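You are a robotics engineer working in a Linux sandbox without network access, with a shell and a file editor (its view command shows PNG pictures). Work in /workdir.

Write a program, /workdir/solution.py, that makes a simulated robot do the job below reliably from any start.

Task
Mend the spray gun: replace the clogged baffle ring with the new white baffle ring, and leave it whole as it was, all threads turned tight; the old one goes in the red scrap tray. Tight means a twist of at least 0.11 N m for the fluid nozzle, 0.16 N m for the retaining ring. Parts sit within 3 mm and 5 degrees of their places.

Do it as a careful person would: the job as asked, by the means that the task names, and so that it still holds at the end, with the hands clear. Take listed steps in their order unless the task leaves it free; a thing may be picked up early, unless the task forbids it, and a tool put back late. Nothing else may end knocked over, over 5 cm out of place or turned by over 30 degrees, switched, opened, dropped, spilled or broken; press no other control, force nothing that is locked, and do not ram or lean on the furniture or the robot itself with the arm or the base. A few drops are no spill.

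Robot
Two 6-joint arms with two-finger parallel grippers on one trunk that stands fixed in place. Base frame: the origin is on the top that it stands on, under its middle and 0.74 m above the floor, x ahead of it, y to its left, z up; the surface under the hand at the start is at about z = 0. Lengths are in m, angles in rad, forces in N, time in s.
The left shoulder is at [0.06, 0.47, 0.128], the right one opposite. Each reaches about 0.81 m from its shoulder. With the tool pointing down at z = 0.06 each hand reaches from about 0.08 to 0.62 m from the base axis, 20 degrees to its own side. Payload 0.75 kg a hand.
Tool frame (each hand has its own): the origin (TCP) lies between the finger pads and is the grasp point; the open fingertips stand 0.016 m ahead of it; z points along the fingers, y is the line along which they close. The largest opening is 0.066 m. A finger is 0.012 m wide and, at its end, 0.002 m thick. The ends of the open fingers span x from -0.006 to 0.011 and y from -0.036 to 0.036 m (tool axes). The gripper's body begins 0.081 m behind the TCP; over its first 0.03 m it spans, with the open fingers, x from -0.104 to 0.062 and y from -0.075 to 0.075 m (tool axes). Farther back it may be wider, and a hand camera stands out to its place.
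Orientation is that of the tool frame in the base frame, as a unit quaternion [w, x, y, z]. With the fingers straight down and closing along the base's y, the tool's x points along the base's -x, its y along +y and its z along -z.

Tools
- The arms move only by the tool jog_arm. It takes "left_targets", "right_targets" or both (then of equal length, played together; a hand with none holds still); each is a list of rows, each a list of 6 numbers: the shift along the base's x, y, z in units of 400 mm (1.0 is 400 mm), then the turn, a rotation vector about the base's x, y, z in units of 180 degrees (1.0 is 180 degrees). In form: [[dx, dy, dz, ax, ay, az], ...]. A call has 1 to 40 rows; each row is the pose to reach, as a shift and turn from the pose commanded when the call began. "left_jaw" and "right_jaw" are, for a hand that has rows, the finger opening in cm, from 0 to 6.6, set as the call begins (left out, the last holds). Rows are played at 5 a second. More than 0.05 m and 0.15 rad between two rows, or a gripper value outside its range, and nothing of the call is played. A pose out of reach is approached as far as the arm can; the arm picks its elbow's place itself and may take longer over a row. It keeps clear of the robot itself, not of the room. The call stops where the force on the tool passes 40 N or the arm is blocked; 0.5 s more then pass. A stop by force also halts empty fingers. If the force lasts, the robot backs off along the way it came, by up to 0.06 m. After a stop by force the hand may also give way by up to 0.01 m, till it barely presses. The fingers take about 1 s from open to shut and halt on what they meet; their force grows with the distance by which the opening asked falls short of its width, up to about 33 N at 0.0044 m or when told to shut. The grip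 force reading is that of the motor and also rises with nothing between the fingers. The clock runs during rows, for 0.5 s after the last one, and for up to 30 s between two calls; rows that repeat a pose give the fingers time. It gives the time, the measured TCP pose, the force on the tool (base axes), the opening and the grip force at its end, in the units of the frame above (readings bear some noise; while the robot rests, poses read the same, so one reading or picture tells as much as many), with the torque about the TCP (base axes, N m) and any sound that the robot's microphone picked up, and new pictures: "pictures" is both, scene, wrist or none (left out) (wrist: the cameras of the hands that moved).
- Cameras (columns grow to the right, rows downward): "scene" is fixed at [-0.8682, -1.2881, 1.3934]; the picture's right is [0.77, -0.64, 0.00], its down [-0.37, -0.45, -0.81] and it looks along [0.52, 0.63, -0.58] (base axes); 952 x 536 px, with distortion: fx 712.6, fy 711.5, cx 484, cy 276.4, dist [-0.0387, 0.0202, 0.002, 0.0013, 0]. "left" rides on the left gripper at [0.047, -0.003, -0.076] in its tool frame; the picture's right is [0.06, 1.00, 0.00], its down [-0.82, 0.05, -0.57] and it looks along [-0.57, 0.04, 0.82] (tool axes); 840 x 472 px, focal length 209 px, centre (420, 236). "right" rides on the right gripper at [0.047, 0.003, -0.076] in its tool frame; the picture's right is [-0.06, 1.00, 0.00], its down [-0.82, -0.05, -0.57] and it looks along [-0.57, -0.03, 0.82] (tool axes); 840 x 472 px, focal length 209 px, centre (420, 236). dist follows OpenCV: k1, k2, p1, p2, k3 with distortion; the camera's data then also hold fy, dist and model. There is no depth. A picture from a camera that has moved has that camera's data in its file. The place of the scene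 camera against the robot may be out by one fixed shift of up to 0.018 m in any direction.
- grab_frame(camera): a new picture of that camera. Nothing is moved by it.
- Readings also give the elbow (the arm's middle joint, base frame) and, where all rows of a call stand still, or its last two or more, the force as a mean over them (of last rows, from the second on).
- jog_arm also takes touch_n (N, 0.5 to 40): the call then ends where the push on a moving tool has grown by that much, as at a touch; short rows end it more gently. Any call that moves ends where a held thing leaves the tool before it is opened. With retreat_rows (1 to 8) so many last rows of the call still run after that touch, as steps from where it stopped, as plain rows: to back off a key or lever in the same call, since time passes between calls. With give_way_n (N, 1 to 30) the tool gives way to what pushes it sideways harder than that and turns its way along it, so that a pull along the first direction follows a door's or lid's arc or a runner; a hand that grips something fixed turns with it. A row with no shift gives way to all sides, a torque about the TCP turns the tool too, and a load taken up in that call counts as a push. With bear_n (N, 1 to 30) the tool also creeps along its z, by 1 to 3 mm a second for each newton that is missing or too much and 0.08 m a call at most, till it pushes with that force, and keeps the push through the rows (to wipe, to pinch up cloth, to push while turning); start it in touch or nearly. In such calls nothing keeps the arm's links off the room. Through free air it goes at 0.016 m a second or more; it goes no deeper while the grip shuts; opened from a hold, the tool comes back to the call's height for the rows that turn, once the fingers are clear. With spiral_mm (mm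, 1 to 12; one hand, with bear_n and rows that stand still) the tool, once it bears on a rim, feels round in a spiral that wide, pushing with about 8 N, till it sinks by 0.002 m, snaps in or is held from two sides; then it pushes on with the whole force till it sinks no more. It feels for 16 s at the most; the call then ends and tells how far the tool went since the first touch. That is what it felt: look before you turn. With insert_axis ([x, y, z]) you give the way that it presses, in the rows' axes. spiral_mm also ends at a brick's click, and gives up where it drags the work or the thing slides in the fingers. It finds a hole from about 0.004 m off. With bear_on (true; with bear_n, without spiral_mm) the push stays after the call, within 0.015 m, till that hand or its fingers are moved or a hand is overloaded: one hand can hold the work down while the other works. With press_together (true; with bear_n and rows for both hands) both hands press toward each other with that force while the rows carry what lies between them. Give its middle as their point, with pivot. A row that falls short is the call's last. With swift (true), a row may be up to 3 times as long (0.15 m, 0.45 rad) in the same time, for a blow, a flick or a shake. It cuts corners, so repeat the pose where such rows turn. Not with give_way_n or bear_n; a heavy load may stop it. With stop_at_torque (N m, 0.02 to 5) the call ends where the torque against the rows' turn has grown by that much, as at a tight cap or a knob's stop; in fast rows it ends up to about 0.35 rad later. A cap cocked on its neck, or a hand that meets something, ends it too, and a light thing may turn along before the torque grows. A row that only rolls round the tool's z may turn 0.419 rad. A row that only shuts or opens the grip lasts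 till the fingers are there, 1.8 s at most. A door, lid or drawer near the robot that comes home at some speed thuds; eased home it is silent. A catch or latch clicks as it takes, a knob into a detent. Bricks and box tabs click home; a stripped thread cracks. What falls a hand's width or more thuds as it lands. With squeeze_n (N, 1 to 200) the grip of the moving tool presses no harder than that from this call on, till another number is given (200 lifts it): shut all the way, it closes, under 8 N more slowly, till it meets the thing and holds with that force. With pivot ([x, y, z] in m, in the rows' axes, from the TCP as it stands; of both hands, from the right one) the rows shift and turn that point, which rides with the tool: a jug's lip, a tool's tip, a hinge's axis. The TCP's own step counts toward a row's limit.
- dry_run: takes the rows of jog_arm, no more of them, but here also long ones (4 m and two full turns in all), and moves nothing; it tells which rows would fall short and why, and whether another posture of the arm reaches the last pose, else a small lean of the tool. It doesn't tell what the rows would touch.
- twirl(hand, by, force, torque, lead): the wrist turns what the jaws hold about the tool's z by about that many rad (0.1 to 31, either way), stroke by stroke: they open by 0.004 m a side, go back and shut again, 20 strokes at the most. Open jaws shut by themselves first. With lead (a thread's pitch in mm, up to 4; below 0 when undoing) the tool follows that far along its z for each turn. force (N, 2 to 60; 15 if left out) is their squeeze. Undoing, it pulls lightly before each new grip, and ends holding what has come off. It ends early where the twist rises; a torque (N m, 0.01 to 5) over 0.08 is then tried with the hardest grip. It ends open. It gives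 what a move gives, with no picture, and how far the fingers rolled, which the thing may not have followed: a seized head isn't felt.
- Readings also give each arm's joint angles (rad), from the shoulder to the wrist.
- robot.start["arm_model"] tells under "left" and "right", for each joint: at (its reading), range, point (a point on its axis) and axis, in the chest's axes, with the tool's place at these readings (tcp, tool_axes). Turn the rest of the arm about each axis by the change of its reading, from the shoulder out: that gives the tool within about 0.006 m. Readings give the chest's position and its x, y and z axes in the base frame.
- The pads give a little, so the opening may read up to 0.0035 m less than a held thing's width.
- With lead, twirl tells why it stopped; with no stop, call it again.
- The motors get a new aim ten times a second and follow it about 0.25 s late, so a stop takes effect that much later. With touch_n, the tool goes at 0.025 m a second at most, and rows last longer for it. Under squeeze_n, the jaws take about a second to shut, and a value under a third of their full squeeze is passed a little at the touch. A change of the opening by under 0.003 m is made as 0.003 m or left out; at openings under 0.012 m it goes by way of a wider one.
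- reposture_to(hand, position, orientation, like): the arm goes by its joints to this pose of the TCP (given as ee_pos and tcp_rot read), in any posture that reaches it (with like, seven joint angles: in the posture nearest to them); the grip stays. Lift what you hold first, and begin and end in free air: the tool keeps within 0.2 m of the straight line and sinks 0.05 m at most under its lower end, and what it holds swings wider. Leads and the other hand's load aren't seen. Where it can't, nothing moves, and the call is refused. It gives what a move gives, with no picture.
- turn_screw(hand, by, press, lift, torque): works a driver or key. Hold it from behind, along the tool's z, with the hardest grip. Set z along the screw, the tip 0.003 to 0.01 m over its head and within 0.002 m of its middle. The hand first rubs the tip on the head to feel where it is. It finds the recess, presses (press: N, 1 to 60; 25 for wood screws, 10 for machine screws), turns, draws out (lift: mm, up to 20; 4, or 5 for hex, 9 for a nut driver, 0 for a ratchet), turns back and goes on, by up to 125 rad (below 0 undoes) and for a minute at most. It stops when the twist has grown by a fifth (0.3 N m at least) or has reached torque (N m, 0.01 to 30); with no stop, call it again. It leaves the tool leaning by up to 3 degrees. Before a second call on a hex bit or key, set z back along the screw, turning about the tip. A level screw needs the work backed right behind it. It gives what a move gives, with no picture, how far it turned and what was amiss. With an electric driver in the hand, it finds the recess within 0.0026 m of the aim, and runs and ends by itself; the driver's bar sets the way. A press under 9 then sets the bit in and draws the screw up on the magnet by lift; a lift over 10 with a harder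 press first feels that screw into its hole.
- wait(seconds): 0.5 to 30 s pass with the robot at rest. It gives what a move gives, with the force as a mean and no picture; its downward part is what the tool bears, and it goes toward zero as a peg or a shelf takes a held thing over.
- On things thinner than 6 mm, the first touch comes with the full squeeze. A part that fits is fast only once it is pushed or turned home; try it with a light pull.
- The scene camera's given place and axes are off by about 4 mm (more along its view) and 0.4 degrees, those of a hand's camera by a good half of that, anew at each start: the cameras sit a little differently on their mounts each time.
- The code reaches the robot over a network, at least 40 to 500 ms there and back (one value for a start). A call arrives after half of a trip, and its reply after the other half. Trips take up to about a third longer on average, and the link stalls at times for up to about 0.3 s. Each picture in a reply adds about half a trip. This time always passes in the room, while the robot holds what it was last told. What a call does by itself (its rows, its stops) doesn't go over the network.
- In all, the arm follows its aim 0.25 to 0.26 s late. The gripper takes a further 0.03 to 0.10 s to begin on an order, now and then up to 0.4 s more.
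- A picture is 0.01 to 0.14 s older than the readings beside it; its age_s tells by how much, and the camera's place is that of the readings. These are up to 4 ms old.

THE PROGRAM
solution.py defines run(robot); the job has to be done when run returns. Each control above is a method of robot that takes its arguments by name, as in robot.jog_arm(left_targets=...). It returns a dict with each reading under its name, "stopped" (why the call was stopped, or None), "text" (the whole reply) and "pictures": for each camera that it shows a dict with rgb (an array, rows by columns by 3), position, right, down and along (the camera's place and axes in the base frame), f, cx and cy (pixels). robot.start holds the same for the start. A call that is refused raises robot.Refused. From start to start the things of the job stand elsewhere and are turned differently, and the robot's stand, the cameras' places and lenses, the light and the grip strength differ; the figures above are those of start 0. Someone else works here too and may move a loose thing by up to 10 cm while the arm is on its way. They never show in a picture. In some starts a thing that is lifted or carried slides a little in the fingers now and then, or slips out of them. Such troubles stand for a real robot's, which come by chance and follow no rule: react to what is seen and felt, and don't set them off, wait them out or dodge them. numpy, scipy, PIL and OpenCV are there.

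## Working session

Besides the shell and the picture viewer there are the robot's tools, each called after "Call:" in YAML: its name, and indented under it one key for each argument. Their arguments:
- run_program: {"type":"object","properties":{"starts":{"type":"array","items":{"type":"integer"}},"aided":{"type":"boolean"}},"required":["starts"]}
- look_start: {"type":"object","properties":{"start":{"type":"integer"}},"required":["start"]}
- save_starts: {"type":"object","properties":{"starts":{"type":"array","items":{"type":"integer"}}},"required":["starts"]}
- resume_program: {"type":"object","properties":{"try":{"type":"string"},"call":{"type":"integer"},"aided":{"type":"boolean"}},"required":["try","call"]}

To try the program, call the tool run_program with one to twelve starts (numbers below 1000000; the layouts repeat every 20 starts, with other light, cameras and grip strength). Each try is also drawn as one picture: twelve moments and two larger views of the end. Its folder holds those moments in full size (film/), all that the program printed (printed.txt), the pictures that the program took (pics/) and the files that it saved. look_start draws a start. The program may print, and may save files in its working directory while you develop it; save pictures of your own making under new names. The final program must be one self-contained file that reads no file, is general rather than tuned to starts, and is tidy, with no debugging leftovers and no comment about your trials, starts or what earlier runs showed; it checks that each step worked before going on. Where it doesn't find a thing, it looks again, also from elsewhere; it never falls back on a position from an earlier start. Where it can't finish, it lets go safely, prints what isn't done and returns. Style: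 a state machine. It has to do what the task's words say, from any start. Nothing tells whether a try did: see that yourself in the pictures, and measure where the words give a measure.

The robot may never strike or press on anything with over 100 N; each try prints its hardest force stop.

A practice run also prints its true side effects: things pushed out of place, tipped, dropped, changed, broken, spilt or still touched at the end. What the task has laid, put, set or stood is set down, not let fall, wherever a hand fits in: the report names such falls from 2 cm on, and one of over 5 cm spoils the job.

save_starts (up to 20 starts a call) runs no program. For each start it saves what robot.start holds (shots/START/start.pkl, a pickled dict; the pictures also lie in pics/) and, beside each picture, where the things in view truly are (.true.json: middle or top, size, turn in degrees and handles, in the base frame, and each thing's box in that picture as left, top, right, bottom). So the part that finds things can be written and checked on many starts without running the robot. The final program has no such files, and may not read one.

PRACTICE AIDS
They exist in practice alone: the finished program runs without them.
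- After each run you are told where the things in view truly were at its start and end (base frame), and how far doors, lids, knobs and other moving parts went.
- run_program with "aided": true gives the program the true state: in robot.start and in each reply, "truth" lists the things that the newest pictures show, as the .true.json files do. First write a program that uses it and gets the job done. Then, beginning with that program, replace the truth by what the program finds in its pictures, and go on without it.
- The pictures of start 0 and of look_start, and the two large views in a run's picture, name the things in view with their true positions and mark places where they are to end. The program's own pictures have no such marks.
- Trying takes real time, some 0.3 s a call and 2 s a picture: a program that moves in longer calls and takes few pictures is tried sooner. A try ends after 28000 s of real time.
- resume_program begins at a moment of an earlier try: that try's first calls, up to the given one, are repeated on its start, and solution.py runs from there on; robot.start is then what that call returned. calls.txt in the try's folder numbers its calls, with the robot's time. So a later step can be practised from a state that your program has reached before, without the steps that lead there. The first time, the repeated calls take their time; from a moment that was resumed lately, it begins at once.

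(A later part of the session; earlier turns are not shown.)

```bash
cd /workdir && cat src/45_eye.py && sed -n 1,230p src/50_shop.py
```

```text
class Hand(Arm):
    """An arm with its camera. The arm's readings are off by an amount that depends on its posture,
    so the hand keeps its corrections station by station."""

    GIVE = [0, 1.5 * DEG, 2 * DEG, 1.5 * MM, 0.4 * MM, 1.2 * MM]       # how a part may settle between the pads

    def __init__(self, robot, side):
        super().__init__(robot, side)
        self.mount, self.mounts = MOUNTS[side], []
        self.station, self.corrections = None, {}
        self.bearing = self.error                               # the error at the last thorough look
        self.part = self.held = None                            # what it holds, and its body in the tool frame
        self.slid = False

    @property
    def camera(self):
        return self.pose @ self.mount

    def switch(self, station):
        self.corrections[self.station] = self.error, self.sag.copy()
        self.station = station
        self.error, self.sag = self.corrections.get(station, (self.error, self.sag))

    def view(self):
        """A new picture, with the fingers and what they hold measured and covered."""
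        view = View(self.robot.grab_frame(camera=self.side)['pictures'][self.side])
        view.cover_fingers(self.mount, self.gap)
        if self.held:
            self.measure_held(view)
            view.cover(self.mount, self.held)
        return view

    def calibrate(self):
        """Find how the camera sits on its mount from the outline of the open fingers. Light and background
        can mislead, so this tells of success only once two pictures agree."""
        view = self.view()
        view.covered[:] = 0
        fingers = Body([Finger(1, self.gap), Finger(-1, self.gap)], Pose())
        mount = view.fit(MOUNTS[self.side], Pose(), slack(0.15, 0.15, 2, 3), [fingers], COARSE)
        if fingers.seen(0.6, 20):
            self.mounts.append((fingers.support / fingers.edges, mount))
            share, self.mount = max(self.mounts, key=lambda entry: entry[0])
            return share > 0.85 and sum(np.linalg.norm(other.t - self.mount.t) < MM for _, other in self.mounts) > 1
        return False

    def hold(self, part, pose):
        """Note that the fingers have shut on a part that lay at a pose: they have drawn it square to the pads."""
        inside = self.pose.inv() @ pose
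        inside = inside.nudged(np.r_[np.cross(inside.R[:, 2], unit(inside.R[:, 2] * [1, 0, 1])), 0, -inside.t[1], 0])
        self.part, self.held, self.slid = part, Body(part.body(pose).solids, inside, self.GIVE), False
        self.held.prior = inside

    def measure_held(self, view):
        """Follow the held part as it settles between the pads; where it fits badly, see if it has slid."""
        def sought(solids, pose, reach, prior=None):
            reach = np.array([0, 0, 0, reach[0], 0, reach[1]]) * MM
            twist, score = view.search(self.mount, [Body(solids, pose)], reach, slack(1, 1, 0.7, 1))
            body = Body(solids, pose.nudged(twist), self.GIVE)
            body.prior = prior or body.pose
            return score, body

        def fitted(body):
            view.fit(Pose(), self.mount, slack(), [body], FINE)
            return body

        pose, shape, middle = self.held.pose, self.part.shape, Pose(t=self.held.pose(self.part.middle))
        body = fitted(sought(self.held.solids, pose, (2, 1), self.held.prior)[1])
        if not body.seen(0.7, 15):
            stayed = fitted(sought(shape, body.pose, (2, 2))[1])
            swung = [middle @ Pose(rot([0, angle * DEG, 0])) @ middle.inv() @ pose for angle in range(-42, 43, 6)]
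            moved = fitted(max((sought(shape, other, (12, 12)) for other in swung), key=lambda guess: guess[0])[1])
            if moved.seen(0.65, 20) and moved.support / moved.edges > stayed.support / (stayed.edges + 1) + 0.33:
                body, self.slid = moved, True
        if body.seen(0.4, 12):
            self.held = body

    def locate(self, view, station, known=None, sure=False):
        """Look for a station all over a picture. Gives its pose or None, and corrects the tool's tilt and height.
        `sure` tells that the pose at which it was known before is beyond doubt."""
        self.error = self.error * [1, 1, 0, 0, 0, 1]
        guesses, fits = [], []
        for patch in view.blobs(self.camera, station.colour, station.mark[2], 150)[:4]:
            centre = np.median(patch, axis=0)
            on_bench = 0.03 < centre[0] < 0.47 and abs(centre[1]) < 0.55
            if on_bench and (not known or np.linalg.norm(centre - known.t) < 0.22):
                for yaw in np.arange(0, station.period, 10 * DEG):
                    body = Body(station.solids, Pose.upright(*centre - rot(UP * yaw) @ station.mark, yaw))
                    twist, score = view.search(self.camera, [body], slack(xy=48), slack(xy=6), span=4.5)
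                    guesses.append((score, body.pose.nudged(twist)))
        guesses = [pose for _, pose in sorted(guesses, key=lambda guess: -guess[0])[:6]]
        play = slack(3, 0, 0, 6)
        for pose in guesses + ([known] if known else []):
            body = Body(station.solids, pose, slack(0, 10, 40))
            body.pose = pose.nudged(view.search(self.camera, [body], slack(0, 6, 16), slack(0, 2, 2), span=2)[0])
            tool = view.fit(self.pose, self.mount, play, [body], MEDIUM if pose is known else COARSE[2:])
            if body.seen(0.38, 25):
                surprise = ((tool.twist_from(self.pose) / (play + 1e-3)) ** 2).sum()
                crowned = view.search(tool @ self.mount, [Body(station.crown, body.pose)], slack(xy=12), slack(xy=1))[1]
                as_before = sure and abs(wrap(body.pose.yaw - known.yaw, station.period)) < 20 * DEG
                merit = 60 * max(0, crowned) + 20 * as_before + 5 * (pose is known) - 2 * surprise
                fits.append((body.support - 0.4 * body.edges + merit, body.pose, tool))
        if not fits:
            return None
        _, pose, tool = max(fits, key=lambda fit: fit[0])
        self.error = self.bearing = tool.twist_from(self.read)
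        return pose


# ---------------------------------------------------------------- workshop

PLAY = {FINE[0]: slack(0.15, 0.3, 1, 1), MEDIUM[0]: slack(1, 1, 3, 3), COARSE[0]: slack(3, 2, 12, 6)}


class Workshop:
    """The two hands, what is known of the things on the bench, and how to look at them."""

    CRUISE = 0.24
    LEAFLET_TOP, LEAFLET_SLOPE = 0.265, 0.36
    FIXTURES = [(np.array(top), radius) for *top, radius in           # the robot's mast and the feet of its arms
                [(0, 0, 0.08, 0.05), (-0.02, 0, 0.7, 0.025), (0, 0.47, 0.17, 0.09), (0, -0.47, 0.17, 0.09)]]
    LOOKOUTS = [(0.18, 0.12, 0), (0.18, 0.3, 0), (0.32, 0.2, 0), (0.2, 0.0, 60), (0.25, 0.25, 90), (0.1, 0.25, 0)]

    def __init__(self, robot):
        self.robot = robot
        self.right, self.left = self.hands = Hand(robot, 'right'), Hand(robot, 'left')
        self.bodies = {BENCH: Body([], Pose())}     # station or part: its body
        self.places = {}                            # part: its station, the hand that holds it, or None if lost
        self.sure = set()                           # the stations on which a part has been seen
        self.leaflet = np.zeros((0, 2))             # points of the bench that the upright leaflet shuts off

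    def other(self, hand):
        return self.left if hand is self.right else self.right

    def parts_at(self, place):
        return [part for part in self.places if self.places[part] is place]

    def note(self, part, place, pose):
        self.places[part], self.bodies[part] = place, part.body(pose)

    def middle(self, part):
        return self.bodies[part].pose(part.middle)

    def neighbours(self, part):
        """The other parts that lie about, or did when they were last seen."""
        return [other for other in self.places if other is not part and self.bodies[other].pose.t[2] < 0.05]

    def on_gun(self, z, yaw=0.0):
        return self.bodies[GUN].pose @ Pose.upright(0, 0, z, yaw)

    def support(self, point):
        """Where a part at a point of the bench would belong, and at what height it would lie."""
        for station in (BOARD, TRAY, GUN):
            plate, local = station.solids[0], self.bodies[station].pose.inv()(point)
            if station is BOARD and np.linalg.norm((local - PIN)[:2]) < 6 * MM:
                return BOARD, PIN[2]
            if (plate.low < local)[:2].all() and (local < plate.high)[:2].all():
                return BENCH if station is GUN else station, station.floor
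        return BENCH, 0.0

    def clearance(self, part, point):
        """The room between a part at a point of the bench and the other things there."""
        others = [(self.middle(other), other.radius) for other in self.neighbours(part)] + self.FIXTURES
        if part is not NEW_BAFFLE:
            others.append((self.bodies[BOARD].pose(PIN), PIN_RADIUS))
        if self.support(point)[0] is BENCH and len(self.leaflet):
            others.append((self.leaflet[np.linalg.norm(self.leaflet - point[:2], axis=1).argmin()], 20 * MM))
        return min(np.linalg.norm(middle[:2] - point[:2]) - radius for middle, radius in others) - part.radius

    # -- looking

    def sight(self, hand, station):
        """Take a picture and place the station by it, with all that is on it."""
        if station is BENCH:
            self.level(hand)
            return True
        known = self.bodies[station].pose if station in self.bodies else None
        pose = hand.locate(hand.view(), station, known, station in self.sure)
        if pose and known:
            pose = Pose.upright(*pose.t, known.yaw + wrap(pose.yaw - known.yaw, station.period))
            for part in self.parts_at(station):
                self.bodies[part].pose = pose @ known.inv() @ self.bodies[part].pose
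        if pose:
            self.bodies[station] = Body(station.solids, pose)
        return pose is not None

    def level(self, hand):
        """Over the bare bench, what is in sight of the stations tells the hand's tilt and height."""
        stations = [Body(station.solids, self.bodies[station].pose, slack(0, 4, 12)) for station in (GUN, BOARD, TRAY)]
        tool = hand.view().fit(hand.pose, hand.mount, slack(1, 0, 0, 3), stations, COARSE)
        if sum(body.support for body in stations) > 30:
            hand.error = hand.bearing = tool.twist_from(hand.read)

    def find_leaflet(self, hand):
        """Level the hand by any station in sight, and note what is seen of the leaflet."""
        view = hand.view()
        any(hand.locate(view, station) for station in (GUN, BOARD, TRAY))
        for patch in view.blobs(hand.camera, 'paper', 0, 3000):
            points = np.unique(patch[:, :2].round(2), axis=0)
            self.leaflet = np.vstack([self.leaflet, points[(abs(points - [0.44, 0]) < [0.17, 0.42]).all(axis=1)]])

    def lookouts(self, hand):
        """Take the hand to one place after another from which it sees its side of the bench."""
        mirror = 1 if hand is self.left else -1
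        self.retire(self.other(hand))
        for x, y, heading in self.LOOKOUTS:
            pose = Pose(downward(-mirror * heading * DEG), [x, mirror * y, 0.27])
            if hand.reach(pose) is not None:
                hand.glide(pose)
                yield

    def find(self, hand, station):
        """Look for a station from where the hand is, then from elsewhere."""
        if not any(self.sight(hand, station) for _ in itertools.chain([None], self.lookouts(hand))):
            raise Trouble(f'the {station.name} is not to be seen')

    def look(self, hand, focus=None, reaches=MEDIUM):
        """Correct the hand's pose against its station; measure the part in focus and tell if it is seen."""
        view, station = hand.view(), hand.station
        base, target = self.bodies[station], [self.bodies[focus]] if focus else []
        parts = self.parts_at(station)
        others = [self.bodies[part] for part in parts if part is not focus]
        if station is GUN:
            others.insert(0, Body(POST if parts else NECK, base.pose))
        else:
            others = [body.shadow() for body in others]
        fixed, veil = [base] + others, [body.shadow() for body in target]

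        def fitted(bodies, schedule, start):
            prior = hand.read.nudged(hand.bearing) if reaches is FINE else hand.pose
            return view.fit(prior, hand.mount, PLAY[reaches[0]], bodies, schedule, start)

        if reaches is FINE:
            tool = fitted(fixed + veil, FINE, hand.pose)
        else:
            options = []
            for start in (hand.pose, fitted([base] + [body.shadow() for body in others] + veil, reaches, hand.pose)):
                if station is GUN:
                    start = self.centre_head(view, start, hand.mount, others + target, reaches is COARSE)
                tool = fitted(fixed + (target if station is GUN else veil), MEDIUM[2:], start)
                support = sum(body.support for body in fixed + target)
                options.append((support - 2 * len(options), base.seen(0.3, 10), tool))
            _, steady, tool = max(options, key=lambda option: option[0])
            if not steady and station is not BENCH:
                raise Trouble(f'the {station.name} is not where it was')
        seen = False
        if focus:
            body, before = target[0], target[0].pose
            self.aim_at(view, tool @ hand.mount, focus, fixed, reaches is FINE)
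            closer = fitted(fixed + target, FINE, tool)
            self.vouch(view, closer @ hand.mount, focus, body)
            seen = body.seen(0.3 if station is GUN else 0.4 * focus.contrast, 12)
            body.slack, body.prior = slack(), None
            tool, body.pose = (closer, body.pose) if seen else (tool, before)
            self.sure |= {station} if seen else set()
        hand.error = tool.twist_from(hand.read)
        if reaches is not FINE:
            hand.bearing = hand.error
        return seen

    @staticmethod
    def centre_head(view, tool, mount, head, wide):
        """The vice alone leaves the tilt in doubt: swing the tool about its foot till the head fits too."""
        for reach, step, span in [(slack(7, z=6), slack(0.4, z=3), 2)] * wide + [(slack(1.2), slack(0.2), 1)]:
            twist, score = view.search(tool @ mount, head, reach, step, span=span)
            if score > 0.2:
                tool = head[0].pose @ head[0].pose.nudged(twist).inv() @ tool
        return tool

    def aim_at(self, view, camera, part, others, fine):
        """Give a part its slack, and bring its outline close to where the picture shows it."""
        body = self.bodies[part]
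        turn = bool(part.period or part.on_side(body.pose)) * (6 if fine else 21)
        if self.places[part] is GUN:
            body.pose = body.prior = Pose.upright(*self.on_gun(body.pose.t[2]).t, body.pose.yaw)
            body.slack = slack(0.5, turn, 0.2, 0.7 if fine else 2)
            reach = slack(0, turn, 0.5, 1.5 if fine else 6)
        else:
            body.slack = slack(0, turn, 3, 0.3)
            reach = slack(0, turn, 2 if fine else 10, 0)
        twist, _ = view.search(camera, [body], reach, slack(1, 3, 0.5, 0.5), others)
        body.pose = body.pose.nudged(twist)

    @staticmethod
    def vouch(view, camera, part, body):
        """The shiny nozzle mirrors the board, which makes its edges faint: there its grey cone counts too."""
        if part is NOZZLE and not part.posture(body.pose) and body.pose.t[2] < 0.05:
            body.support += 10 * view.island(camera, body.pose(UP * 21 * MM))

    def watch(self, hand, part, reaches=MEDIUM):
        """Look, and insist on seeing the part."""
        if not self.look(hand, part, reaches) and not self.look(hand, part, COARSE):
            if self.places[part] is not GUN:
                self.places[part] = None
            raise Trouble(f'the {part.name} is not where it was')

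    def spot(self, hand, part, near=False):
        """Search the bench under the camera for a part, or just near to where it was, and note how it lies."""
        view, camera, guesses, fits = hand.view(), hand.camera, {tilt: [] for tilt in part.postures}, []
        scenery = [self.bodies[GUN].shadow()]
        self.cover_known(view, camera, part)
        centre = self.middle(part) if near else (camera.t + hand.pose.t) / 2
        for tile in grid(slack(xy=30 if near else 150), slack(xy=30)):
            point = centre + tile[3:]
            point[2] = self.support(point)[1]
            for R in part.turns():
                body = part.body(part.resting(R, point))
                twist, score = view.search(camera, [body], slack(xy=16), slack(xy=2), scenery, span=1.5)
                guesses[part.posture(body.pose)].append((score, R, point + twist[3:]))
        for candidates in guesses.values():
            taken = []
            for _, R, point in sorted(candidates, key=lambda guess: -guess[0]):
                if len(taken) == 6:
                    break
                if (point[0] < 0.5 and self.clearance(part, point) > -8 * MM
                        and sum(np.linalg.norm(point - other) < 6 * MM for other in taken) < 2):
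                    taken.append(point)
                    body = part.body(part.resting(R, np.r_[point[:2], self.support(point)[1]]))
                    turn = 20 if part.on_side(body.pose) else part.period / 2 / DEG
                    twist, _ = view.search(camera, [body], slack(0, turn, 4), slack(1, 5, 0.8), scenery)
                    body.pose, body.slack = body.pose.nudged(twist), slack(0, turn / 4, 3, 3)
                    view.fit(hand.pose, hand.mount, slack(), [body] + scenery, FINE)
                    self.vouch(view, camera, part, body)
                    if body.seen(0.5 * part.contrast, 24):
                        as_before = 3 * near * body.pose.R[:, 2] @ self.bodies[part].pose.R[:, 2]
                        fits.append((body.support - 0.4 * part.contrast * body.edges + as_before, body.pose))
        if fits:
            pose = max(fits, key=lambda fit: fit[0])[1]
            place, z = self.support(pose(part.middle))
            ray, level = pose(part.middle) - camera.t, part.resting(pose.R, UP * z)(part.middle)[2]
            self.note(part, place, pose.shifted(ray * ((level - camera.t[2]) / ray[2] - 1)))
        return bool(fits)

    def cover_known(self, view, camera, part):
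        """Mask the edges that belong to other things than the part."""
        for station in (BOARD, TRAY, GUN):
            view.paint(camera.inv()(self.bodies[station].pose(station.solids[0].hull)), None)
```

```bash
cd /workdir && sed -n 231,440p src/50_shop.py
```

```text
        for other in self.neighbours(part):
            view.paint(camera.inv()(self.bodies[other].pose(other.hull)), edge=5)
        if part is not NEW_BAFFLE:
            pin = [circle(8) * PIN_RADIUS + PIN + UP * z for z in (-6 * MM, 6 * MM)]
            view.paint(camera.inv()(self.bodies[BOARD].pose(np.vstack(pin))), edge=5)

    def review(self, hand):
        """See that the parts at the hand's station are still in their places; look round for those that are not."""
        for part in self.parts_at(hand.station):
            if not self.look(hand, part, COARSE) and self.bodies[part].edges > 25 and not self.spot(hand, part):
                self.places[part] = None

    def confirm(self, hand, part):
        """Look at a spotted part from other sides till two views agree on how it lies."""
        for _ in range(3):
            before, middle = self.bodies[part].pose, self.middle(part)
            if not (self.hover(hand, middle, hand.pose.yaw + 90 * DEG, 0.12) and self.spot(hand, part, near=True)):
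                break
            pose = self.bodies[part].pose
            if (part.posture(pose) == part.posture(before) and abs(pose.R[:, 2] @ before.R[:, 2]) > 0.9
                    and np.linalg.norm(self.middle(part) - middle) < 0.02):
                return True
        return False

    def on_head(self, hand, part):
        """See whether a lost part has slid back onto the gun's head."""
        yaw = self.bodies[part].pose.yaw
        for z in np.arange(part.rest, part.clear, 10 * MM):
            self.note(part, GUN, Pose.upright(*self.on_gun(z).t, yaw))
            if self.look(hand, part, COARSE) and self.bodies[part].seen(0.55, 20):
                return True
        return False

    def perched(self, hand, part, share):
        """See from three sides whether a lost part hangs askew on the gun's head, and note how."""
        start, shots, guesses, fits = hand.pose, [], [], []
        for forward, aside in [(0, 0), (0.03, 0.045), (0.03, -0.045)]:
            tool = start.shifted(rot(UP * start.yaw) @ [forward, aside, 0.01])
            if hand.reach(tool) is not None:
                hand.glide(tool)
                self.look(hand, reaches=COARSE)
                shots.append((hand.view(), hand.camera))
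        if len(shots) < 2:
            return False
        centre = self.on_gun((part.home + part.clear) / 2 + 3 * MM).t + part.middle
        reach = slack(xy=18, z=(part.clear - part.home) / 2 / MM + 6)
        for tilt in np.array([8, 20, 34, 50, 68, 90, 115, 140, 165]) * DEG:
            for axis in circle(int(4 + 14 * np.sin(tilt))):
                R = rot(axis * tilt) @ rot(UP * self.bodies[part].pose.yaw)
                body = part.body(Pose(R, centre - R @ part.middle))
                twist, score = search(shots, [body], reach, slack(xy=3, z=3), span=3)
                guesses.append((score, body.pose.nudged(twist)))
        scenery = [self.bodies[other].shadow() for other in self.parts_at(GUN)]
        for _, pose in sorted(guesses, key=lambda guess: -guess[0])[:10]:
            for reach, step in [(slack(8, 8, 2, 2), slack(8, 8, 1, 2)), (slack(3, 3, 1, 1), slack(3, 3, 0.5, 1))] * 2:
                pose = pose.nudged(search(shots, [part.body(pose)], reach, step, scenery, span=step[5] / MM)[0])
            body, support, edges = Body(part.body(pose).solids, pose, slack(1, 1, 0.4, 0.4)), 0, 0
            for view, camera in shots:
                body.pose = body.prior = pose
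                view.fit(camera, Pose(), slack(), [body] + scenery, FINE)
                support, edges = support + body.support, edges + body.edges
            fits.append((support - share * edges - 10, pose))
            DEBUG.append((support, edges, pose))
        merit, pose = max(fits, key=lambda fit: fit[0])
        self.note(part, PERCH, pose)
        return merit > 0

    def seek(self, hand, part):
        """Search for a lost part: where it was last, then ever farther from there, then with the other hand."""
        def found(outcome):
            if not outcome:
                self.note(part, None, last)
            return outcome

        def take_bearings(seeker):
            self.rise(seeker)
            seeker.jaws(0.066)
            self.visit_gun(seeker, part)

        last = self.bodies[part].pose
        over_head = np.linalg.norm(last.t - self.on_gun(part.clear + 0.02).t) < 0.08
        points = [last.t + step[3:] for step in grid(slack(xy=800), slack(xy=100))]
        points = [point for point in points if 0.06 < point[0] < 0.42 and abs(point[1]) < 0.55]
        for seeker in (hand, self.other(hand)):
            take_bearings(seeker)
            if over_head and seeker is hand and (found(self.on_head(hand, part)) or found(self.perched(hand, part, 0.6))):
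                return
            for point in sorted(points, key=lambda point: np.linalg.norm(point - last.t)):
                if found(self.hover(seeker, point, 0.0) and self.spot(seeker, part) and self.confirm(seeker, part)):
                    return
        take_bearings(hand)
        if not found(self.perched(hand, part, 0.35)):
            raise Trouble(f'the {part.name} is nowhere to be seen')

    # -- getting about

    def rise(self, hand):
        """Go straight up, out of harm's way, as far as the arm reaches."""
        for z in np.arange(self.CRUISE, hand.pose.t[2] + 0.005, -0.005):
            target = Pose(hand.pose.R, [*hand.pose.t[:2], z])
            joints = hand.reach(target)
            if joints is not None and joints[2] > 0.55:
                return hand.glide(target)

    @staticmethod
    def travel(hand, pose):
        """Go to a pose without sinking before the hand is over it."""
        over = Pose(pose.R, [*pose.t[:2], hand.pose.t[2]])
        if over.t[2] > pose.t[2] and np.linalg.norm(over.t - hand.pose.t) > 0.04 and hand.reach(over) is not None:
            hand.glide(over)
        hand.glide(pose)

    def retire(self, hand):
        """Take a hand to its own side of the bench."""
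        home = hand.shoulder * [0, 0.9, 0] + [0.25, 0, 0.29]
        if np.linalg.norm(hand.pose.t - home) > 0.04:
            self.rise(hand)
            hand.switch(None)
            hand.glide(Pose(downward(0), home))

    def visit(self, hand, station, vantage):
        """Go to the pose `vantage()` over a station, and take bearings there."""
        if hand.station is not station:
            self.retire(self.other(hand))
            self.rise(hand)
            hand.switch(station)
        elif np.linalg.norm((vantage().t - hand.pose.t)[:2]) > 0.01:
            self.rise(hand)
        for _ in range(3):
            self.travel(hand, vantage())
            self.find(hand, station)
            if np.linalg.norm(vantage().t - hand.pose.t) < 0.035:
                return
        raise Trouble(f'the {hand.side} hand does not get over the {station.name}')

    def hover(self, hand, point, heading, leeway=0.0):
        """Bring the hand to a new view of a point of the bench, and tell if it could: as low, as near to a heading
        and as straight over the point as there is room, within a leeway."""
        shifts = [shift for shift in grid(slack(xy=120), slack(xy=40))[:, 3:] if np.linalg.norm(shift) <= leeway]
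        options = itertools.product(shifts, (0.1, 0.16, self.CRUISE), np.array([0, 1, -1, 2, -2, 3, -3, 4]) * 45 * DEG)
        for shift, z, turn in sorted(options, key=lambda way: np.linalg.norm(way[0]) + way[1] + 0.01 * abs(way[2])):
            low, high = (Pose(downward(heading + turn), [*(point + shift)[:2], level]) for level in (z, self.CRUISE))
            fresh = hand.station is not BENCH or np.linalg.norm((low @ hand.mount).t - hand.camera.t) > 0.04
            if fresh and not self.crowding(low, RING) and self.ease(hand, low) + self.ease(hand, high) < 3:
                self.retire(self.other(hand))
                self.rise(hand)
                hand.switch(BENCH)
                hand.glide(high)
                hand.glide(low)
                self.level(hand)
                return True
        return False

    def ease(self, hand, pose):
        """What speaks against a tool pose: an elbow or a wrist near its stops, an elbow that stands out
        beyond the bench. Infinite out of reach."""
        joints = hand.reach(pose)
        if joints is None:
            return np.inf
        excess = [abs(joints[2] - 1.7) - 0.9, abs(joints[5]) - 2.6, joints[4] - 2.05,
                  10 * (abs(hand.elbow(joints)[1]) - 0.55)]
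        return 10 * np.maximum(excess, 0).sum()

    def strain_at_gun(self, hand, pose):
        """`ease`, and how badly the camera sees the vice: it is best seen to one side of the hand,
        and leaves the picture as the camera's side of the hand goes down."""
        aslant = abs(wrap(pose.yaw - self.bodies[GUN].pose.yaw - np.pi))
        return self.ease(hand, pose) + abs(aslant - 90 * DEG) / (45 * DEG) + 10 * max(0, -pose.R[2, 0] - 0.25)

    def stance(self, hand, part):
        """The heading and the least lean with which a hand works on a part at the gun."""
        best = (np.inf,)
        for lean in np.array([0, -8, 8, -16, 16, -24, 24, -32, -40]) * DEG:
            for heading in HEADINGS if best[0] > abs(lean) / (8 * DEG) else []:
                pose = Pose(downward(heading, lean), self.on_gun(part.clear + 0.04).t)
                best = min(best, (self.strain_at_gun(hand, pose) + abs(lean) / (8 * DEG), heading, lean))
        if best[0] == np.inf:
            raise Trouble(f'the gun is out of reach for the {hand.side} arm')
        return best[1:]

    def visit_gun(self, hand, part):
        stance = self.stance(hand, part)
        self.visit(hand, GUN, lambda: Pose(downward(*stance), self.on_gun(part.clear + 0.04).t))
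        return stance

    def crowding(self, pose, part):
        """How far the gripper at a pose cuts into a margin around the gun, the other parts, the leaflet
        and the robot's own posts."""
        half = part.width / 2 / MM + 7
        probes = [[3, half, 14, 4], [2, half + 6, -4, 10], [0, half + 14, -22, 16], [0, 65, -95, 15], [50, 0, -85, 20],
                  [-92, 0, -97, 16], [-55, 0, -97, 16], [0, 0, -150, 40], [0, 0, -200, 45]]
        probes = np.array(probes + [[x, -y, z, r] for x, y, z, r in probes[:4]]) * MM
        points = pose(probes[:, :3])
        gun = self.bodies[GUN].pose
        posts = [(gun([x * MM, 0, top * MM]), radius * MM)
                 for x, top, radius in [(0, 191, 25), (22, 125, 22), (-40, 112, 20), (-82, 112, 50), (-130, 95, 22)]]
        posts += [(np.r_[self.middle(other)[:2], self.bodies[other].pose(other.hull)[:, 2].max()], other.radius)
                  for other in self.neighbours(part)]
        posts.append((self.bodies[BOARD].pose(PIN + UP * 7 * MM), PIN_RADIUS * (part is not NEW_BAFFLE)))
        posts = self.FIXTURES + ([] if self.places.get(part) is PERCH else posts)
        gaps = [np.maximum(np.linalg.norm((points - top)[:, :2], axis=1) - radius, points[:, 2] - top[2])
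                for top, radius in posts]
        if len(self.leaflet):
            feet = points[:, None, :2] - points[:, None, 2:] * [self.LEAFLET_SLOPE, 0]
            nearest = np.linalg.norm(feet - self.leaflet, axis=2).min(axis=1)
            gaps.append(np.maximum(nearest, points[:, 2] - self.LEAFLET_TOP))
        return max(0, 12 * MM - (gaps - probes[:, 3]).min()) / (3 * MM)
```

```bash
cd /workdir && cat src/60_job.py
```

```text
# --------------------------------------------------------------------- job

class Job(Workshop):
    """The steps of the job. Each first sees whether it is still needed, so it can be begun again."""

    CARRY_N, TURN_N = 25, 200           # squeeze
    CRAMPED = 6                         # crowding at which the hand would touch something
    STROKE = 2.6                        # the wrist rolls this far to either side of its middle

    def survey(self):
        for hand in self.hands:
            hand.anchor(Pose(downward(0), hand.read.t))
            hand.jaws(0.066)
        for hand in self.hands:
            if not any(hand.calibrate() for _ in itertools.chain([None], self.lookouts(hand))) and not hand.mounts:
                raise Trouble(f'the {hand.side} camera does not show its fingers')
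            self.find_leaflet(hand)
        self.find(self.right, GUN)
        self.find(self.right, BOARD)
        self.retire(self.left)
        self.find(self.left, TRAY)
        for part in (OLD_BAFFLE, NOZZLE, CAP, RING):
            self.note(part, GUN, self.on_gun(part.home))
        self.visit(self.right, BOARD, lambda: Pose(downward(0), self.bodies[BOARD].pose.t + UP * 0.2))
        self.find_leaflet(self.right)
        board = self.bodies[BOARD]
        self.right.glide(Pose(downward(0), board.pose.t + UP * 0.12))
        self.look(self.right, reaches=COARSE)
        view = self.right.view()
        ends = view.project(self.right.camera.inv()(board.pose([PIN, PIN * [-1, -1, 1]])))
        wood = view.sample(cv2.blur(view.material('wood'), (9, 9)), ends[None])[0]
        board.pose = board.pose @ Pose.upright(0, 0, 0, np.pi * wood.argmin())
        self.note(NEW_BAFFLE, BOARD, board.pose @ Pose(t=PIN))
        self.review(self.right)

    # -- grasping and setting down

    def grip(self, hand, part, squeeze):
        hand.jaws(0, squeeze)
        if not -2.8 * MM < hand.gap - part.width < 2 * MM:
            hand.jaws(part.width + 14 * MM)
            raise Trouble(f'the fingers did not shut on the {part.name}')

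    def pick(self, hand, part, lean=None):
        """Take a part from where it is and lift it clear. `lean` is given where the part is to go onto the gun."""
        def grasp(lift):
            return part.grasp(self.bodies[part].pose, heading, lean).shifted(UP * lift)

        place = self.places[part]
        if place is hand:
            return
        if place is GUN:
            heading, lean = self.visit_gun(hand, part)
        else:
            cost, heading, lean = self.approach(hand, part, lean)
            if cost == np.inf:
                raise Trouble(f'there is no way to take the {part.name}')
            self.visit(hand, GUN if place is PERCH else place, lambda: self.vantage(grasp(0), place))
        hand.jaws(part.width + 16 * MM)
        if hand.station is not GUN:
            hand.glide(grasp(0.06))
        if place is BENCH:
            self.level(hand)
        self.watch(hand, part, COARSE)
        if place is BENCH and self.crowding(grasp(0), part) > self.CRAMPED + 1:
            raise Trouble(f'the {part.name} does not lie as it seemed to')
        for lift in (22 * MM, 10 * MM, 0):
            hand.settle(grasp(lift), 2.5 if lift else 1.2)
            self.watch(hand, part)
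        hand.settle(grasp(0))
        self.grip(hand, part, self.CARRY_N)
        hand.hold(part, self.bodies[part].pose)
        self.places[part] = hand
        self.lift(hand, part)
        self.check_grip(hand, part)

    def lift(self, hand, part):
        """Raise the held part in small steps till it is clear of what it stood on."""
        start = hand.pose
        way = part.clear - (start @ hand.held.pose).t[2] if hand.station is GUN else 8 * MM
        for lift in np.arange(4 * MM, way + 6 * MM, 6 * MM):
            hand.trim(start.shifted(UP * lift))
            if hand.pose.t[2] < start.t[2] + lift - 10 * MM:
                self.release(hand, part)
                raise Trouble(f'the {part.name} is stuck')

    def vantage(self, tool, station):
        """The pose from which to come down to a tool pose. The board and the tray are best seen straight down."""
        if station in (BENCH, PERCH):
            return Pose(tool.R, [*tool.t[:2], self.CRUISE if station is BENCH else tool.t[2] + 0.04])
        return Pose(downward(tool.yaw), [*tool.t[:2], 0.2])

    def approach(self, hand, part, gun_lean):
        """The cost, heading and lean for taking a part that lies about: clear of its neighbours, and such that
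        it can then be put onto the gun or stood upright."""
        pose, place = self.bodies[part].pose, self.places[part]

        def cost(heading, lean):
            tool = part.grasp(pose, heading, lean)
            inside, crowding = tool.inv() @ pose, self.crowding(tool, part)
            if place is BENCH and crowding > self.CRAMPED or hand.reach(self.vantage(tool, place)) is None:
                return np.inf
            total = crowding + self.ease(hand, tool) + 0.2 * abs(wrap(tool.yaw - 0.7))
            if gun_lean is None:
                lacking = self.righting(part, inside, -np.pi, np.pi) - self.righting(part, inside)
                total += 4 * abs(lacking) + abs(lean + 0.2)
            elif part.period:
                total += self.placing(hand, part, inside)[0]
            return total

        leans = np.array([-37, -25, -12, 0, 15, 30, 45]) * DEG if gun_lean is None else [gun_lean]
        best, heading, lean = min((cost(heading, lean), heading, lean) for heading in HEADINGS for lean in leans)
        return best, part.grasp(pose, heading, lean).yaw, lean

    @staticmethod
    def righting(part, inside, least=-39 * DEG, most=45 * DEG):
        """The lean of the tool, within limits, at which a held part stands upright. Scrap may lie either way up."""
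        lean = np.arctan2(-inside.R[0, 2], -inside.R[2, 2])
        return np.clip(wrap(lean, np.pi) if part is OLD_BAFFLE else lean, least, most)

    def placing(self, hand, part, inside):
        """The best of the turns that a held part may have on the gun, as (cost, turn)."""
        return min((self.strain_at_gun(hand, self.on_gun(part.clear + 0.015, yaw) @ inside.inv())
                    + 2 * bool(part.period and yaw), yaw) for yaw in np.arange(0, 2 * np.pi, part.period or 15 * DEG))

    def check_grip(self, hand, part):
        if abs(hand.gap - part.width) > 4 * MM:
            raise Trouble(f'the {part.name} is no longer between the fingers')
        self.bodies[part].pose = hand.pose @ hand.held.pose

    def release(self, hand, part):
        pose = hand.pose @ hand.held.pose
        hand.jaws(part.width + 14 * MM)
        hand.held = None
        if hand.station is GUN and part.rest < pose.t[2] < part.guided:
            pose.t[2] = (pose.t[2] + part.rest) / 2
        station = hand.station
        pose = Pose.upright(*pose.t, pose.yaw) if station is GUN else part.settled(pose, station.floor)
        self.note(part, station, pose)

    def free_spot(self, part, station):
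        """A place in a station's frame with room for a part, as near to its usual one as may be."""
        spots = grid([0, 0, 0, 0.085, 0.03, 0], [1, 1, 1, 0.017, 0.015, 1])[:, 3:] if station is BOARD else []
        usual = np.array([part.spot, 0, 0])

        def cost(spot):
            room = self.clearance(part, self.bodies[station].pose(spot))
            return np.linalg.norm(spot - usual) + 20 * max(0, 10 * MM - room)

        return min([usual, *spots], key=cost) + UP * station.floor

    def bare_spots(self, part):
        """The places of the bench between the arms where a part would lie by itself."""
        spots = grid([0, 0, 0, 0.14, 0.175, 0], slack(1, 1, 35, 1))[:, 3:] + [0.25, 0, 0]
        return [spot for spot in spots if self.clearance(part, spot) > 0.03
                and all(self.support(spot + out)[1] == 0 for out in circle(8) * (part.radius + 0.025))]

    def set_down(self, hand, part, station):
        """Lower the held part onto the floor of a station, as nearly upright as the hand can lean.
        On the bench, it is put where the other hand can take it."""
        def over(lift, spot, heading, most=np.pi):
            R = downward(heading, min(self.righting(part, hand.held.pose), most)) @ hand.held.pose.R
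            return part.resting(R, self.bodies[station].pose(spot) + UP * lift) @ hand.held.pose.inv()

        def cost(way):
            tool = over(0, *way)
            total = self.crowding(tool, part) + self.ease(hand, tool) + self.ease(hand, self.vantage(tool, station))
            if station is TRAY:
                return total + abs(np.cos(tool.yaw - self.bodies[TRAY].pose.yaw))
            if station is BENCH:
                return total + np.linalg.norm(tool.t - self.other(hand).shoulder) / 0.02
            return total + 0.2 * abs(wrap(tool.yaw - 0.7))

        spots = self.bare_spots(part) if station is BENCH else [self.free_spot(part, station)]
        spot, heading = way = min(itertools.product(spots, HEADINGS), key=cost)
        self.visit(hand, station, lambda: self.vantage(over(0, *way), station))
        self.check_grip(hand, part)
        hand.glide(over(0.06, *way, 10 * DEG))
        self.look(hand, reaches=COARSE)
        self.review(hand)
        if self.clearance(part, self.bodies[station].pose(spot)) < 3 * MM:
            raise Trouble(f'the place for the {part.name} is taken')
        hand.settle(over(0.015, *way), 3)
        self.look(hand)
        for lift in (8 * MM, 3 * MM):
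            hand.trim(over(lift, *way))
        self.look(hand, reaches=FINE)
        hand.trim(over(-1.5 * MM, *way), learn=0)
        self.check_grip(hand, part)
        lean, askew = self.righting(part, hand.held.pose), hand.held.solids is not part.solids
        self.release(hand, part)
        hand.glide(hand.pose.shifted(UP * 0.04))
        if lean > 25 * DEG:
            hand.glide(Pose(downward(heading), self.middle(part) + UP * 0.06))
        if askew:
            self.look(hand, reaches=COARSE)
            self.spot(hand, part, near=True)
        self.watch(hand, part, COARSE)

    def within_reach(self, hand, part):
        """Whether a hand can take a part about as well as the other one."""
        if self.places[part] in (GUN, *self.hands):
            return self.places[part] is not self.other(hand)
        cost = self.approach(hand, part, None)[0]
        return cost < 8 or cost < self.approach(self.other(hand), part, None)[0] + 8

    def put_away(self, part, station):
        """Bring a part into the tray, or to stand upright on the board, from wherever it is."""
        hand = self.left if station is TRAY else self.right
        for _ in range(6):
            if self.places[part] is None:
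                self.seek(hand, part)
            if self.places[part] is station and (station is TRAY or not part.posture(self.bodies[part].pose)):
                return
            if self.within_reach(hand, part):
                self.pick(hand, part)
                self.set_down(hand, part, station)
            else:
                self.pick(self.other(hand), part)
                self.set_down(self.other(hand), part, BENCH)
                self.places[part] = None
        raise Trouble(f'the {part.name} does not stay upright')

    def fit(self, part):
        """Put a part onto the gun's head."""
        hand = self.right
        if self.places[part] is None:
            self.seek(hand, part)
        if self.places[part] is GUN and self.bodies[part].pose.t[2] < part.rest + 3 * MM:
            return
        self.put_away(part, BOARD)
        self.pick(hand, part, self.stance(hand, part)[1])
        yaw = self.placing(hand, part, hand.held.pose)[1]

        def over(z):
            return self.on_gun(z, yaw) @ hand.held.pose.inv()

        def beside(z):
            """From here the held part does not hide the head."""
            tool = over(z)
            return tool.shifted(rot(UP * tool.yaw) @ [max(0, 0.015 + 0.06 * tool.R[2, 0]), 0, 0])

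        def height():
            return (hand.pose @ hand.held.pose).t[2]

        self.visit(hand, GUN, lambda: beside(part.clear + 0.02))
        self.check_grip(hand, part)
        self.look(hand, reaches=COARSE)
        for _ in range(3):
            hand.settle(beside(part.clear + 8 * MM), 3)
            self.look(hand)
            hand.settle(over(part.clear + 8 * MM), 4)
            for _ in range(4):
                self.look(hand, reaches=FINE)
                if hand.miss(over(part.clear)) < 1.6:
                    break
                hand.settle(over(part.clear))
            self.check_grip(hand, part)
            if hand.slid:
                raise Trouble(f'the {part.name} has slid in the fingers')
            catches = 0
            while height() > part.rest + MM and catches < (4 if height() > part.guided else 1):
                before = height()
                hand.trim(over(max(before - 4 * MM, part.rest - 2 * MM)))
                self.look(hand, reaches=FINE)
                if height() > max(before - 1.5 * MM, part.rest + 1.5 * MM):
                    hand.stir(over(height() - 2 * MM), (1 + 0.5 * catches) * MM)
                    self.look(hand, reaches=FINE)
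                catches = catches + 1 if height() > before - 1.5 * MM else 0
            if height() < part.guided:
                self.release(hand, part)
                self.watch(hand, part)
                if self.bodies[part].pose.t[2] > part.rest + 3 * MM:
                    raise Trouble(f'the {part.name} does not settle on the gun')
                return
            for z in np.arange(height() + 4 * MM, part.clear + 0.014, 6 * MM):
                hand.trim(over(z))
        if part is RING:                # a cap that sits askew keeps it off
            self.put_away(RING, BOARD)
            self.put_away(CAP, BOARD)
        raise Trouble(f'the {part.name} does not go onto the gun')

    # -- threads

    def turner(self, part):
        """Bring the hand that can stand straight over the gun to a threaded part."""
        pose = Pose(downward(0), self.on_gun(0.185).t)
        hand = min(self.hands, key=lambda hand: self.ease(hand, pose) + 0.3 * (hand is self.left))
        if hand.station is not GUN:
            self.visit_gun(hand, part)
        hand.jaws(part.width + 14 * MM)
        self.watch(hand, part, COARSE)
        return hand

    def take_hold(self, hand, part, tips, wrist):
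        """Shut the fingers on a part on the gun, with their tips at a height, the wrist at an angle
        and the wrist's axis on the gun's."""
        def centred(lift=0.0):
            return Pose(downward(hand.pose.yaw), self.on_gun(tips + 16 * MM + lift).t)

        if hand.pose.t[2] > centred(0.015).t[2]:
            hand.glide(centred(0.012))
            self.watch(hand, part)
        hand.roll(wrist - hand.joints[5])
        self.watch(hand, part)
        for _ in range(3):
            hand.settle(centred())
            self.watch(hand, part, FINE)
            if hand.miss(centred()) < 1.8:
                break
        if hand.miss(centred()) > 4:
            raise Trouble(f'the {hand.side} hand does not get around the {part.name}')
        self.grip(hand, part, self.TURN_N)

    def take_thread(self, hand, part, wrist):
        self.take_hold(hand, part, self.bodies[part].pose.t[2] + part.tip, wrist)

    def unscrew(self, part):
        """Turn a part till it has risen off its thread, and a little more."""
        if self.places[part] is not GUN:
            return
        hand = self.turner(part)
        for _ in range(9):
            before = self.bodies[part].pose.t[2]
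            self.take_thread(hand, part, self.STROKE)
            hand.roll(-2 * self.STROKE)
            hand.jaws(part.width + 14 * MM)
            self.watch(hand, part)
            if part.rest - 2 * MM < self.bodies[part].pose.t[2] < before + 0.45 * MM:
                return
        raise Trouble(f'the {part.name} does not come loose')

    def tighten(self, part):
        """Screw a part down in short steps till the twist is well over what counts as tight."""
        hand, efforts = self.turner(part), []
        for _ in range(9):
            self.take_thread(hand, part, -self.STROKE)
            hand.roll(0.05, press=2 * MM)
            twists = [0.0]
            while (hand.joints[5] < self.STROKE and min(twists[-2:]) < 1.55 * part.tight
                   and twists[-1] < 2.3 * part.tight):
                hand.roll(0.04 if twists[-1] > 0.045 else 0.13)
                efforts.append(hand.effort())
                twists.append(efforts[-1] - min(np.median(efforts), 0.06))
            hand.roll(-0.02)
            hand.jaws(part.width + 14 * MM)
            self.watch(hand, part)
            if np.sort(twists)[-3:].mean() > 1.3 * part.tight:
                if self.bodies[part].pose.t[2] > part.home + 2.5 * MM:
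                    raise Trouble(f'the {part.name} binds before it is home')
                return
        raise Trouble(f'the {part.name} does not get tight')

    def askew(self, part):
        return wrap(self.bodies[part].pose.yaw - self.bodies[GUN].pose.yaw, part.period)

    def align(self, part):
        """Turn a part that lies loose on the gun till it stands as the head had it."""
        hand = next((hand for hand in self.hands if hand.station is GUN), None) or self.turner(part)
        for _ in range(5):
            self.watch(hand, part)
            if abs(self.askew(part)) < 2 * DEG:
                return
            tips = part.home + part.tip
            if self.places[RING] is GUN:
                tips = self.bodies[RING].pose.t[2] + RING.height + 4 * MM
            hand = self.turner(RING if self.places[RING] is GUN else part)
            self.take_hold(hand, part, tips, np.clip(hand.joints[5], -2.4, 2.4))
            hand.roll(self.askew(part))
            hand.jaws(RING.width + 14 * MM)
        raise Trouble(f'the {part.name} does not stay straight')

    def loosen(self, part):
        hand = self.turner(part)
        self.take_thread(hand, part, self.STROKE)
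        hand.roll(-np.pi)
        hand.jaws(part.width + 14 * MM)

    def check_cap(self):
        self.watch(self.turner(RING), CAP)
        if abs(self.askew(CAP)) > 4 * DEG:
            raise Trouble(f'the {CAP.name} has turned along with the ring')

    def check_tray(self):
        if self.places[OLD_BAFFLE] is TRAY:
            R = downward(self.approach(self.left, OLD_BAFFLE, None)[1])
            self.visit(self.left, TRAY, lambda: Pose(R, self.middle(OLD_BAFFLE) + UP * 0.2))
            self.left.glide(Pose(R, self.middle(OLD_BAFFLE) + UP * 0.08))
            self.review(self.left)
        self.put_away(OLD_BAFFLE, TRAY)

    def finish(self):
        for hand in self.hands:
            self.retire(hand)

    # -- trouble

    def recover(self):
        """Get the hands free, and note what they no longer hold."""
        for hand in self.hands:
            hand.play([hand.aim])
            for part in self.parts_at(hand):
                pose = hand.pose @ hand.held.pose
                if abs(hand.gap - part.width) > 4 * MM:
                    hand.held = None
                    self.note(part, None, pose)
                elif hand.station is GUN and pose.t[2] < part.guided:
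                    self.release(hand, part)
                else:
                    self.lift(hand, part)
            if not hand.held:
                hand.jaws(min(0.066, hand.gap + 14 * MM))
            self.rise(hand)
            if hand.adrift:
                hand.anchor(hand.read)
            hand.switch(None)
            hand.corrections.clear()
        for part in self.parts_at(PERCH):
            self.places[part] = None

    def attempt(self, step, *arguments):
        """Carry out a step and tell if it worked. If not, say why and get ready for the next."""
        for action, given in [(step, arguments)] + [(Job.recover, ())] * 3:
            try:
                action(self, *given)
                return action is step
            except Exception as trouble:
                print(f'Setback: {trouble}')
        return False

    def lower(self, hand, part, station):
        """Without looking, feel the held part down onto a station and let go."""
        spot = self.bodies[station].pose(self.free_spot(part, station))
        hand.glide(Pose(downward(0), spot + UP * 0.2))
        hand.switch(station)
        tool = part.resting(downward(0) @ hand.held.pose.R, spot) @ hand.held.pose.inv()
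        for lift in (0.03, 0.01, 0):
            hand.settle(tool.shifted(UP * lift))
        self.release(hand, part)

    def give_up(self):
        """Set down what the hands hold, and take them away."""
        for hand, step in itertools.product(self.hands, (Job.set_down, Job.lower)):
            for part in self.parts_at(hand):
                self.attempt(step, hand, part, TRAY if hand is self.left else BOARD)
        self.attempt(Job.finish)


# name: (step, its arguments, the next state, the state to go back to after trouble)
STATES = {
    'find the things': (Job.survey, (), 'unscrew the ring', 'find the things'),
    'unscrew the ring': (Job.unscrew, (RING,), 'take off the ring', 'unscrew the ring'),
    'take off the ring': (Job.put_away, (RING, BOARD), 'take off the cap', 'unscrew the ring'),
    'take off the cap': (Job.put_away, (CAP, BOARD), 'unscrew the nozzle', 'take off the cap'),
    'unscrew the nozzle': (Job.unscrew, (NOZZLE,), 'take off the nozzle', 'unscrew the nozzle'),
    'take off the nozzle': (Job.put_away, (NOZZLE, BOARD), 'scrap the old baffle', 'unscrew the nozzle'),
    'scrap the old baffle': (Job.put_away, (OLD_BAFFLE, TRAY), 'fit the new baffle', 'scrap the old baffle'),
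    'fit the new baffle': (Job.fit, (NEW_BAFFLE,), 'align the new baffle', 'fit the new baffle'),
    'align the new baffle': (Job.align, (NEW_BAFFLE,), 'fit the nozzle', 'fit the new baffle'),
    'fit the nozzle': (Job.fit, (NOZZLE,), 'tighten the nozzle', 'fit the nozzle'),
    'tighten the nozzle': (Job.tighten, (NOZZLE,), 'fit the cap', 'fit the nozzle'),
    'fit the cap': (Job.fit, (CAP,), 'fit the ring', 'fit the cap'),
    'fit the ring': (Job.fit, (RING,), 'align the cap', 'fit the cap'),
    'align the cap': (Job.align, (CAP,), 'tighten the ring', 'fit the ring'),
    'tighten the ring': (Job.tighten, (RING,), 'check the cap', 'fit the ring'),
    'check the cap': (Job.check_cap, (), 'check the tray', 'loosen the ring'),
    'loosen the ring': (Job.loosen, (RING,), 'align the cap', 'loosen the ring'),
    'check the tray': (Job.check_tray, (), 'clear the hands', 'check the tray'),
    'clear the hands': (Job.finish, (), None, 'clear the hands'),
}
PATIENCE = 6        # setbacks in one state


def work(job, state):
    setbacks = collections.Counter()
    while state:
        step, arguments, following, fallback = STATES[state]
        if job.attempt(step, *arguments):
            state = following
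        elif setbacks[state] < PATIENCE:
            setbacks[state] += 1
            state = fallback
        else:
            job.give_up()
            undone = [state]
            while STATES[undone[-1]][2]:
                undone.append(STATES[undone[-1]][2])
            print('Not done:', ', '.join(undone))
            return
    print('The spray gun is mended.')


def run(robot):
    work(Job(robot), 'find the things')
```

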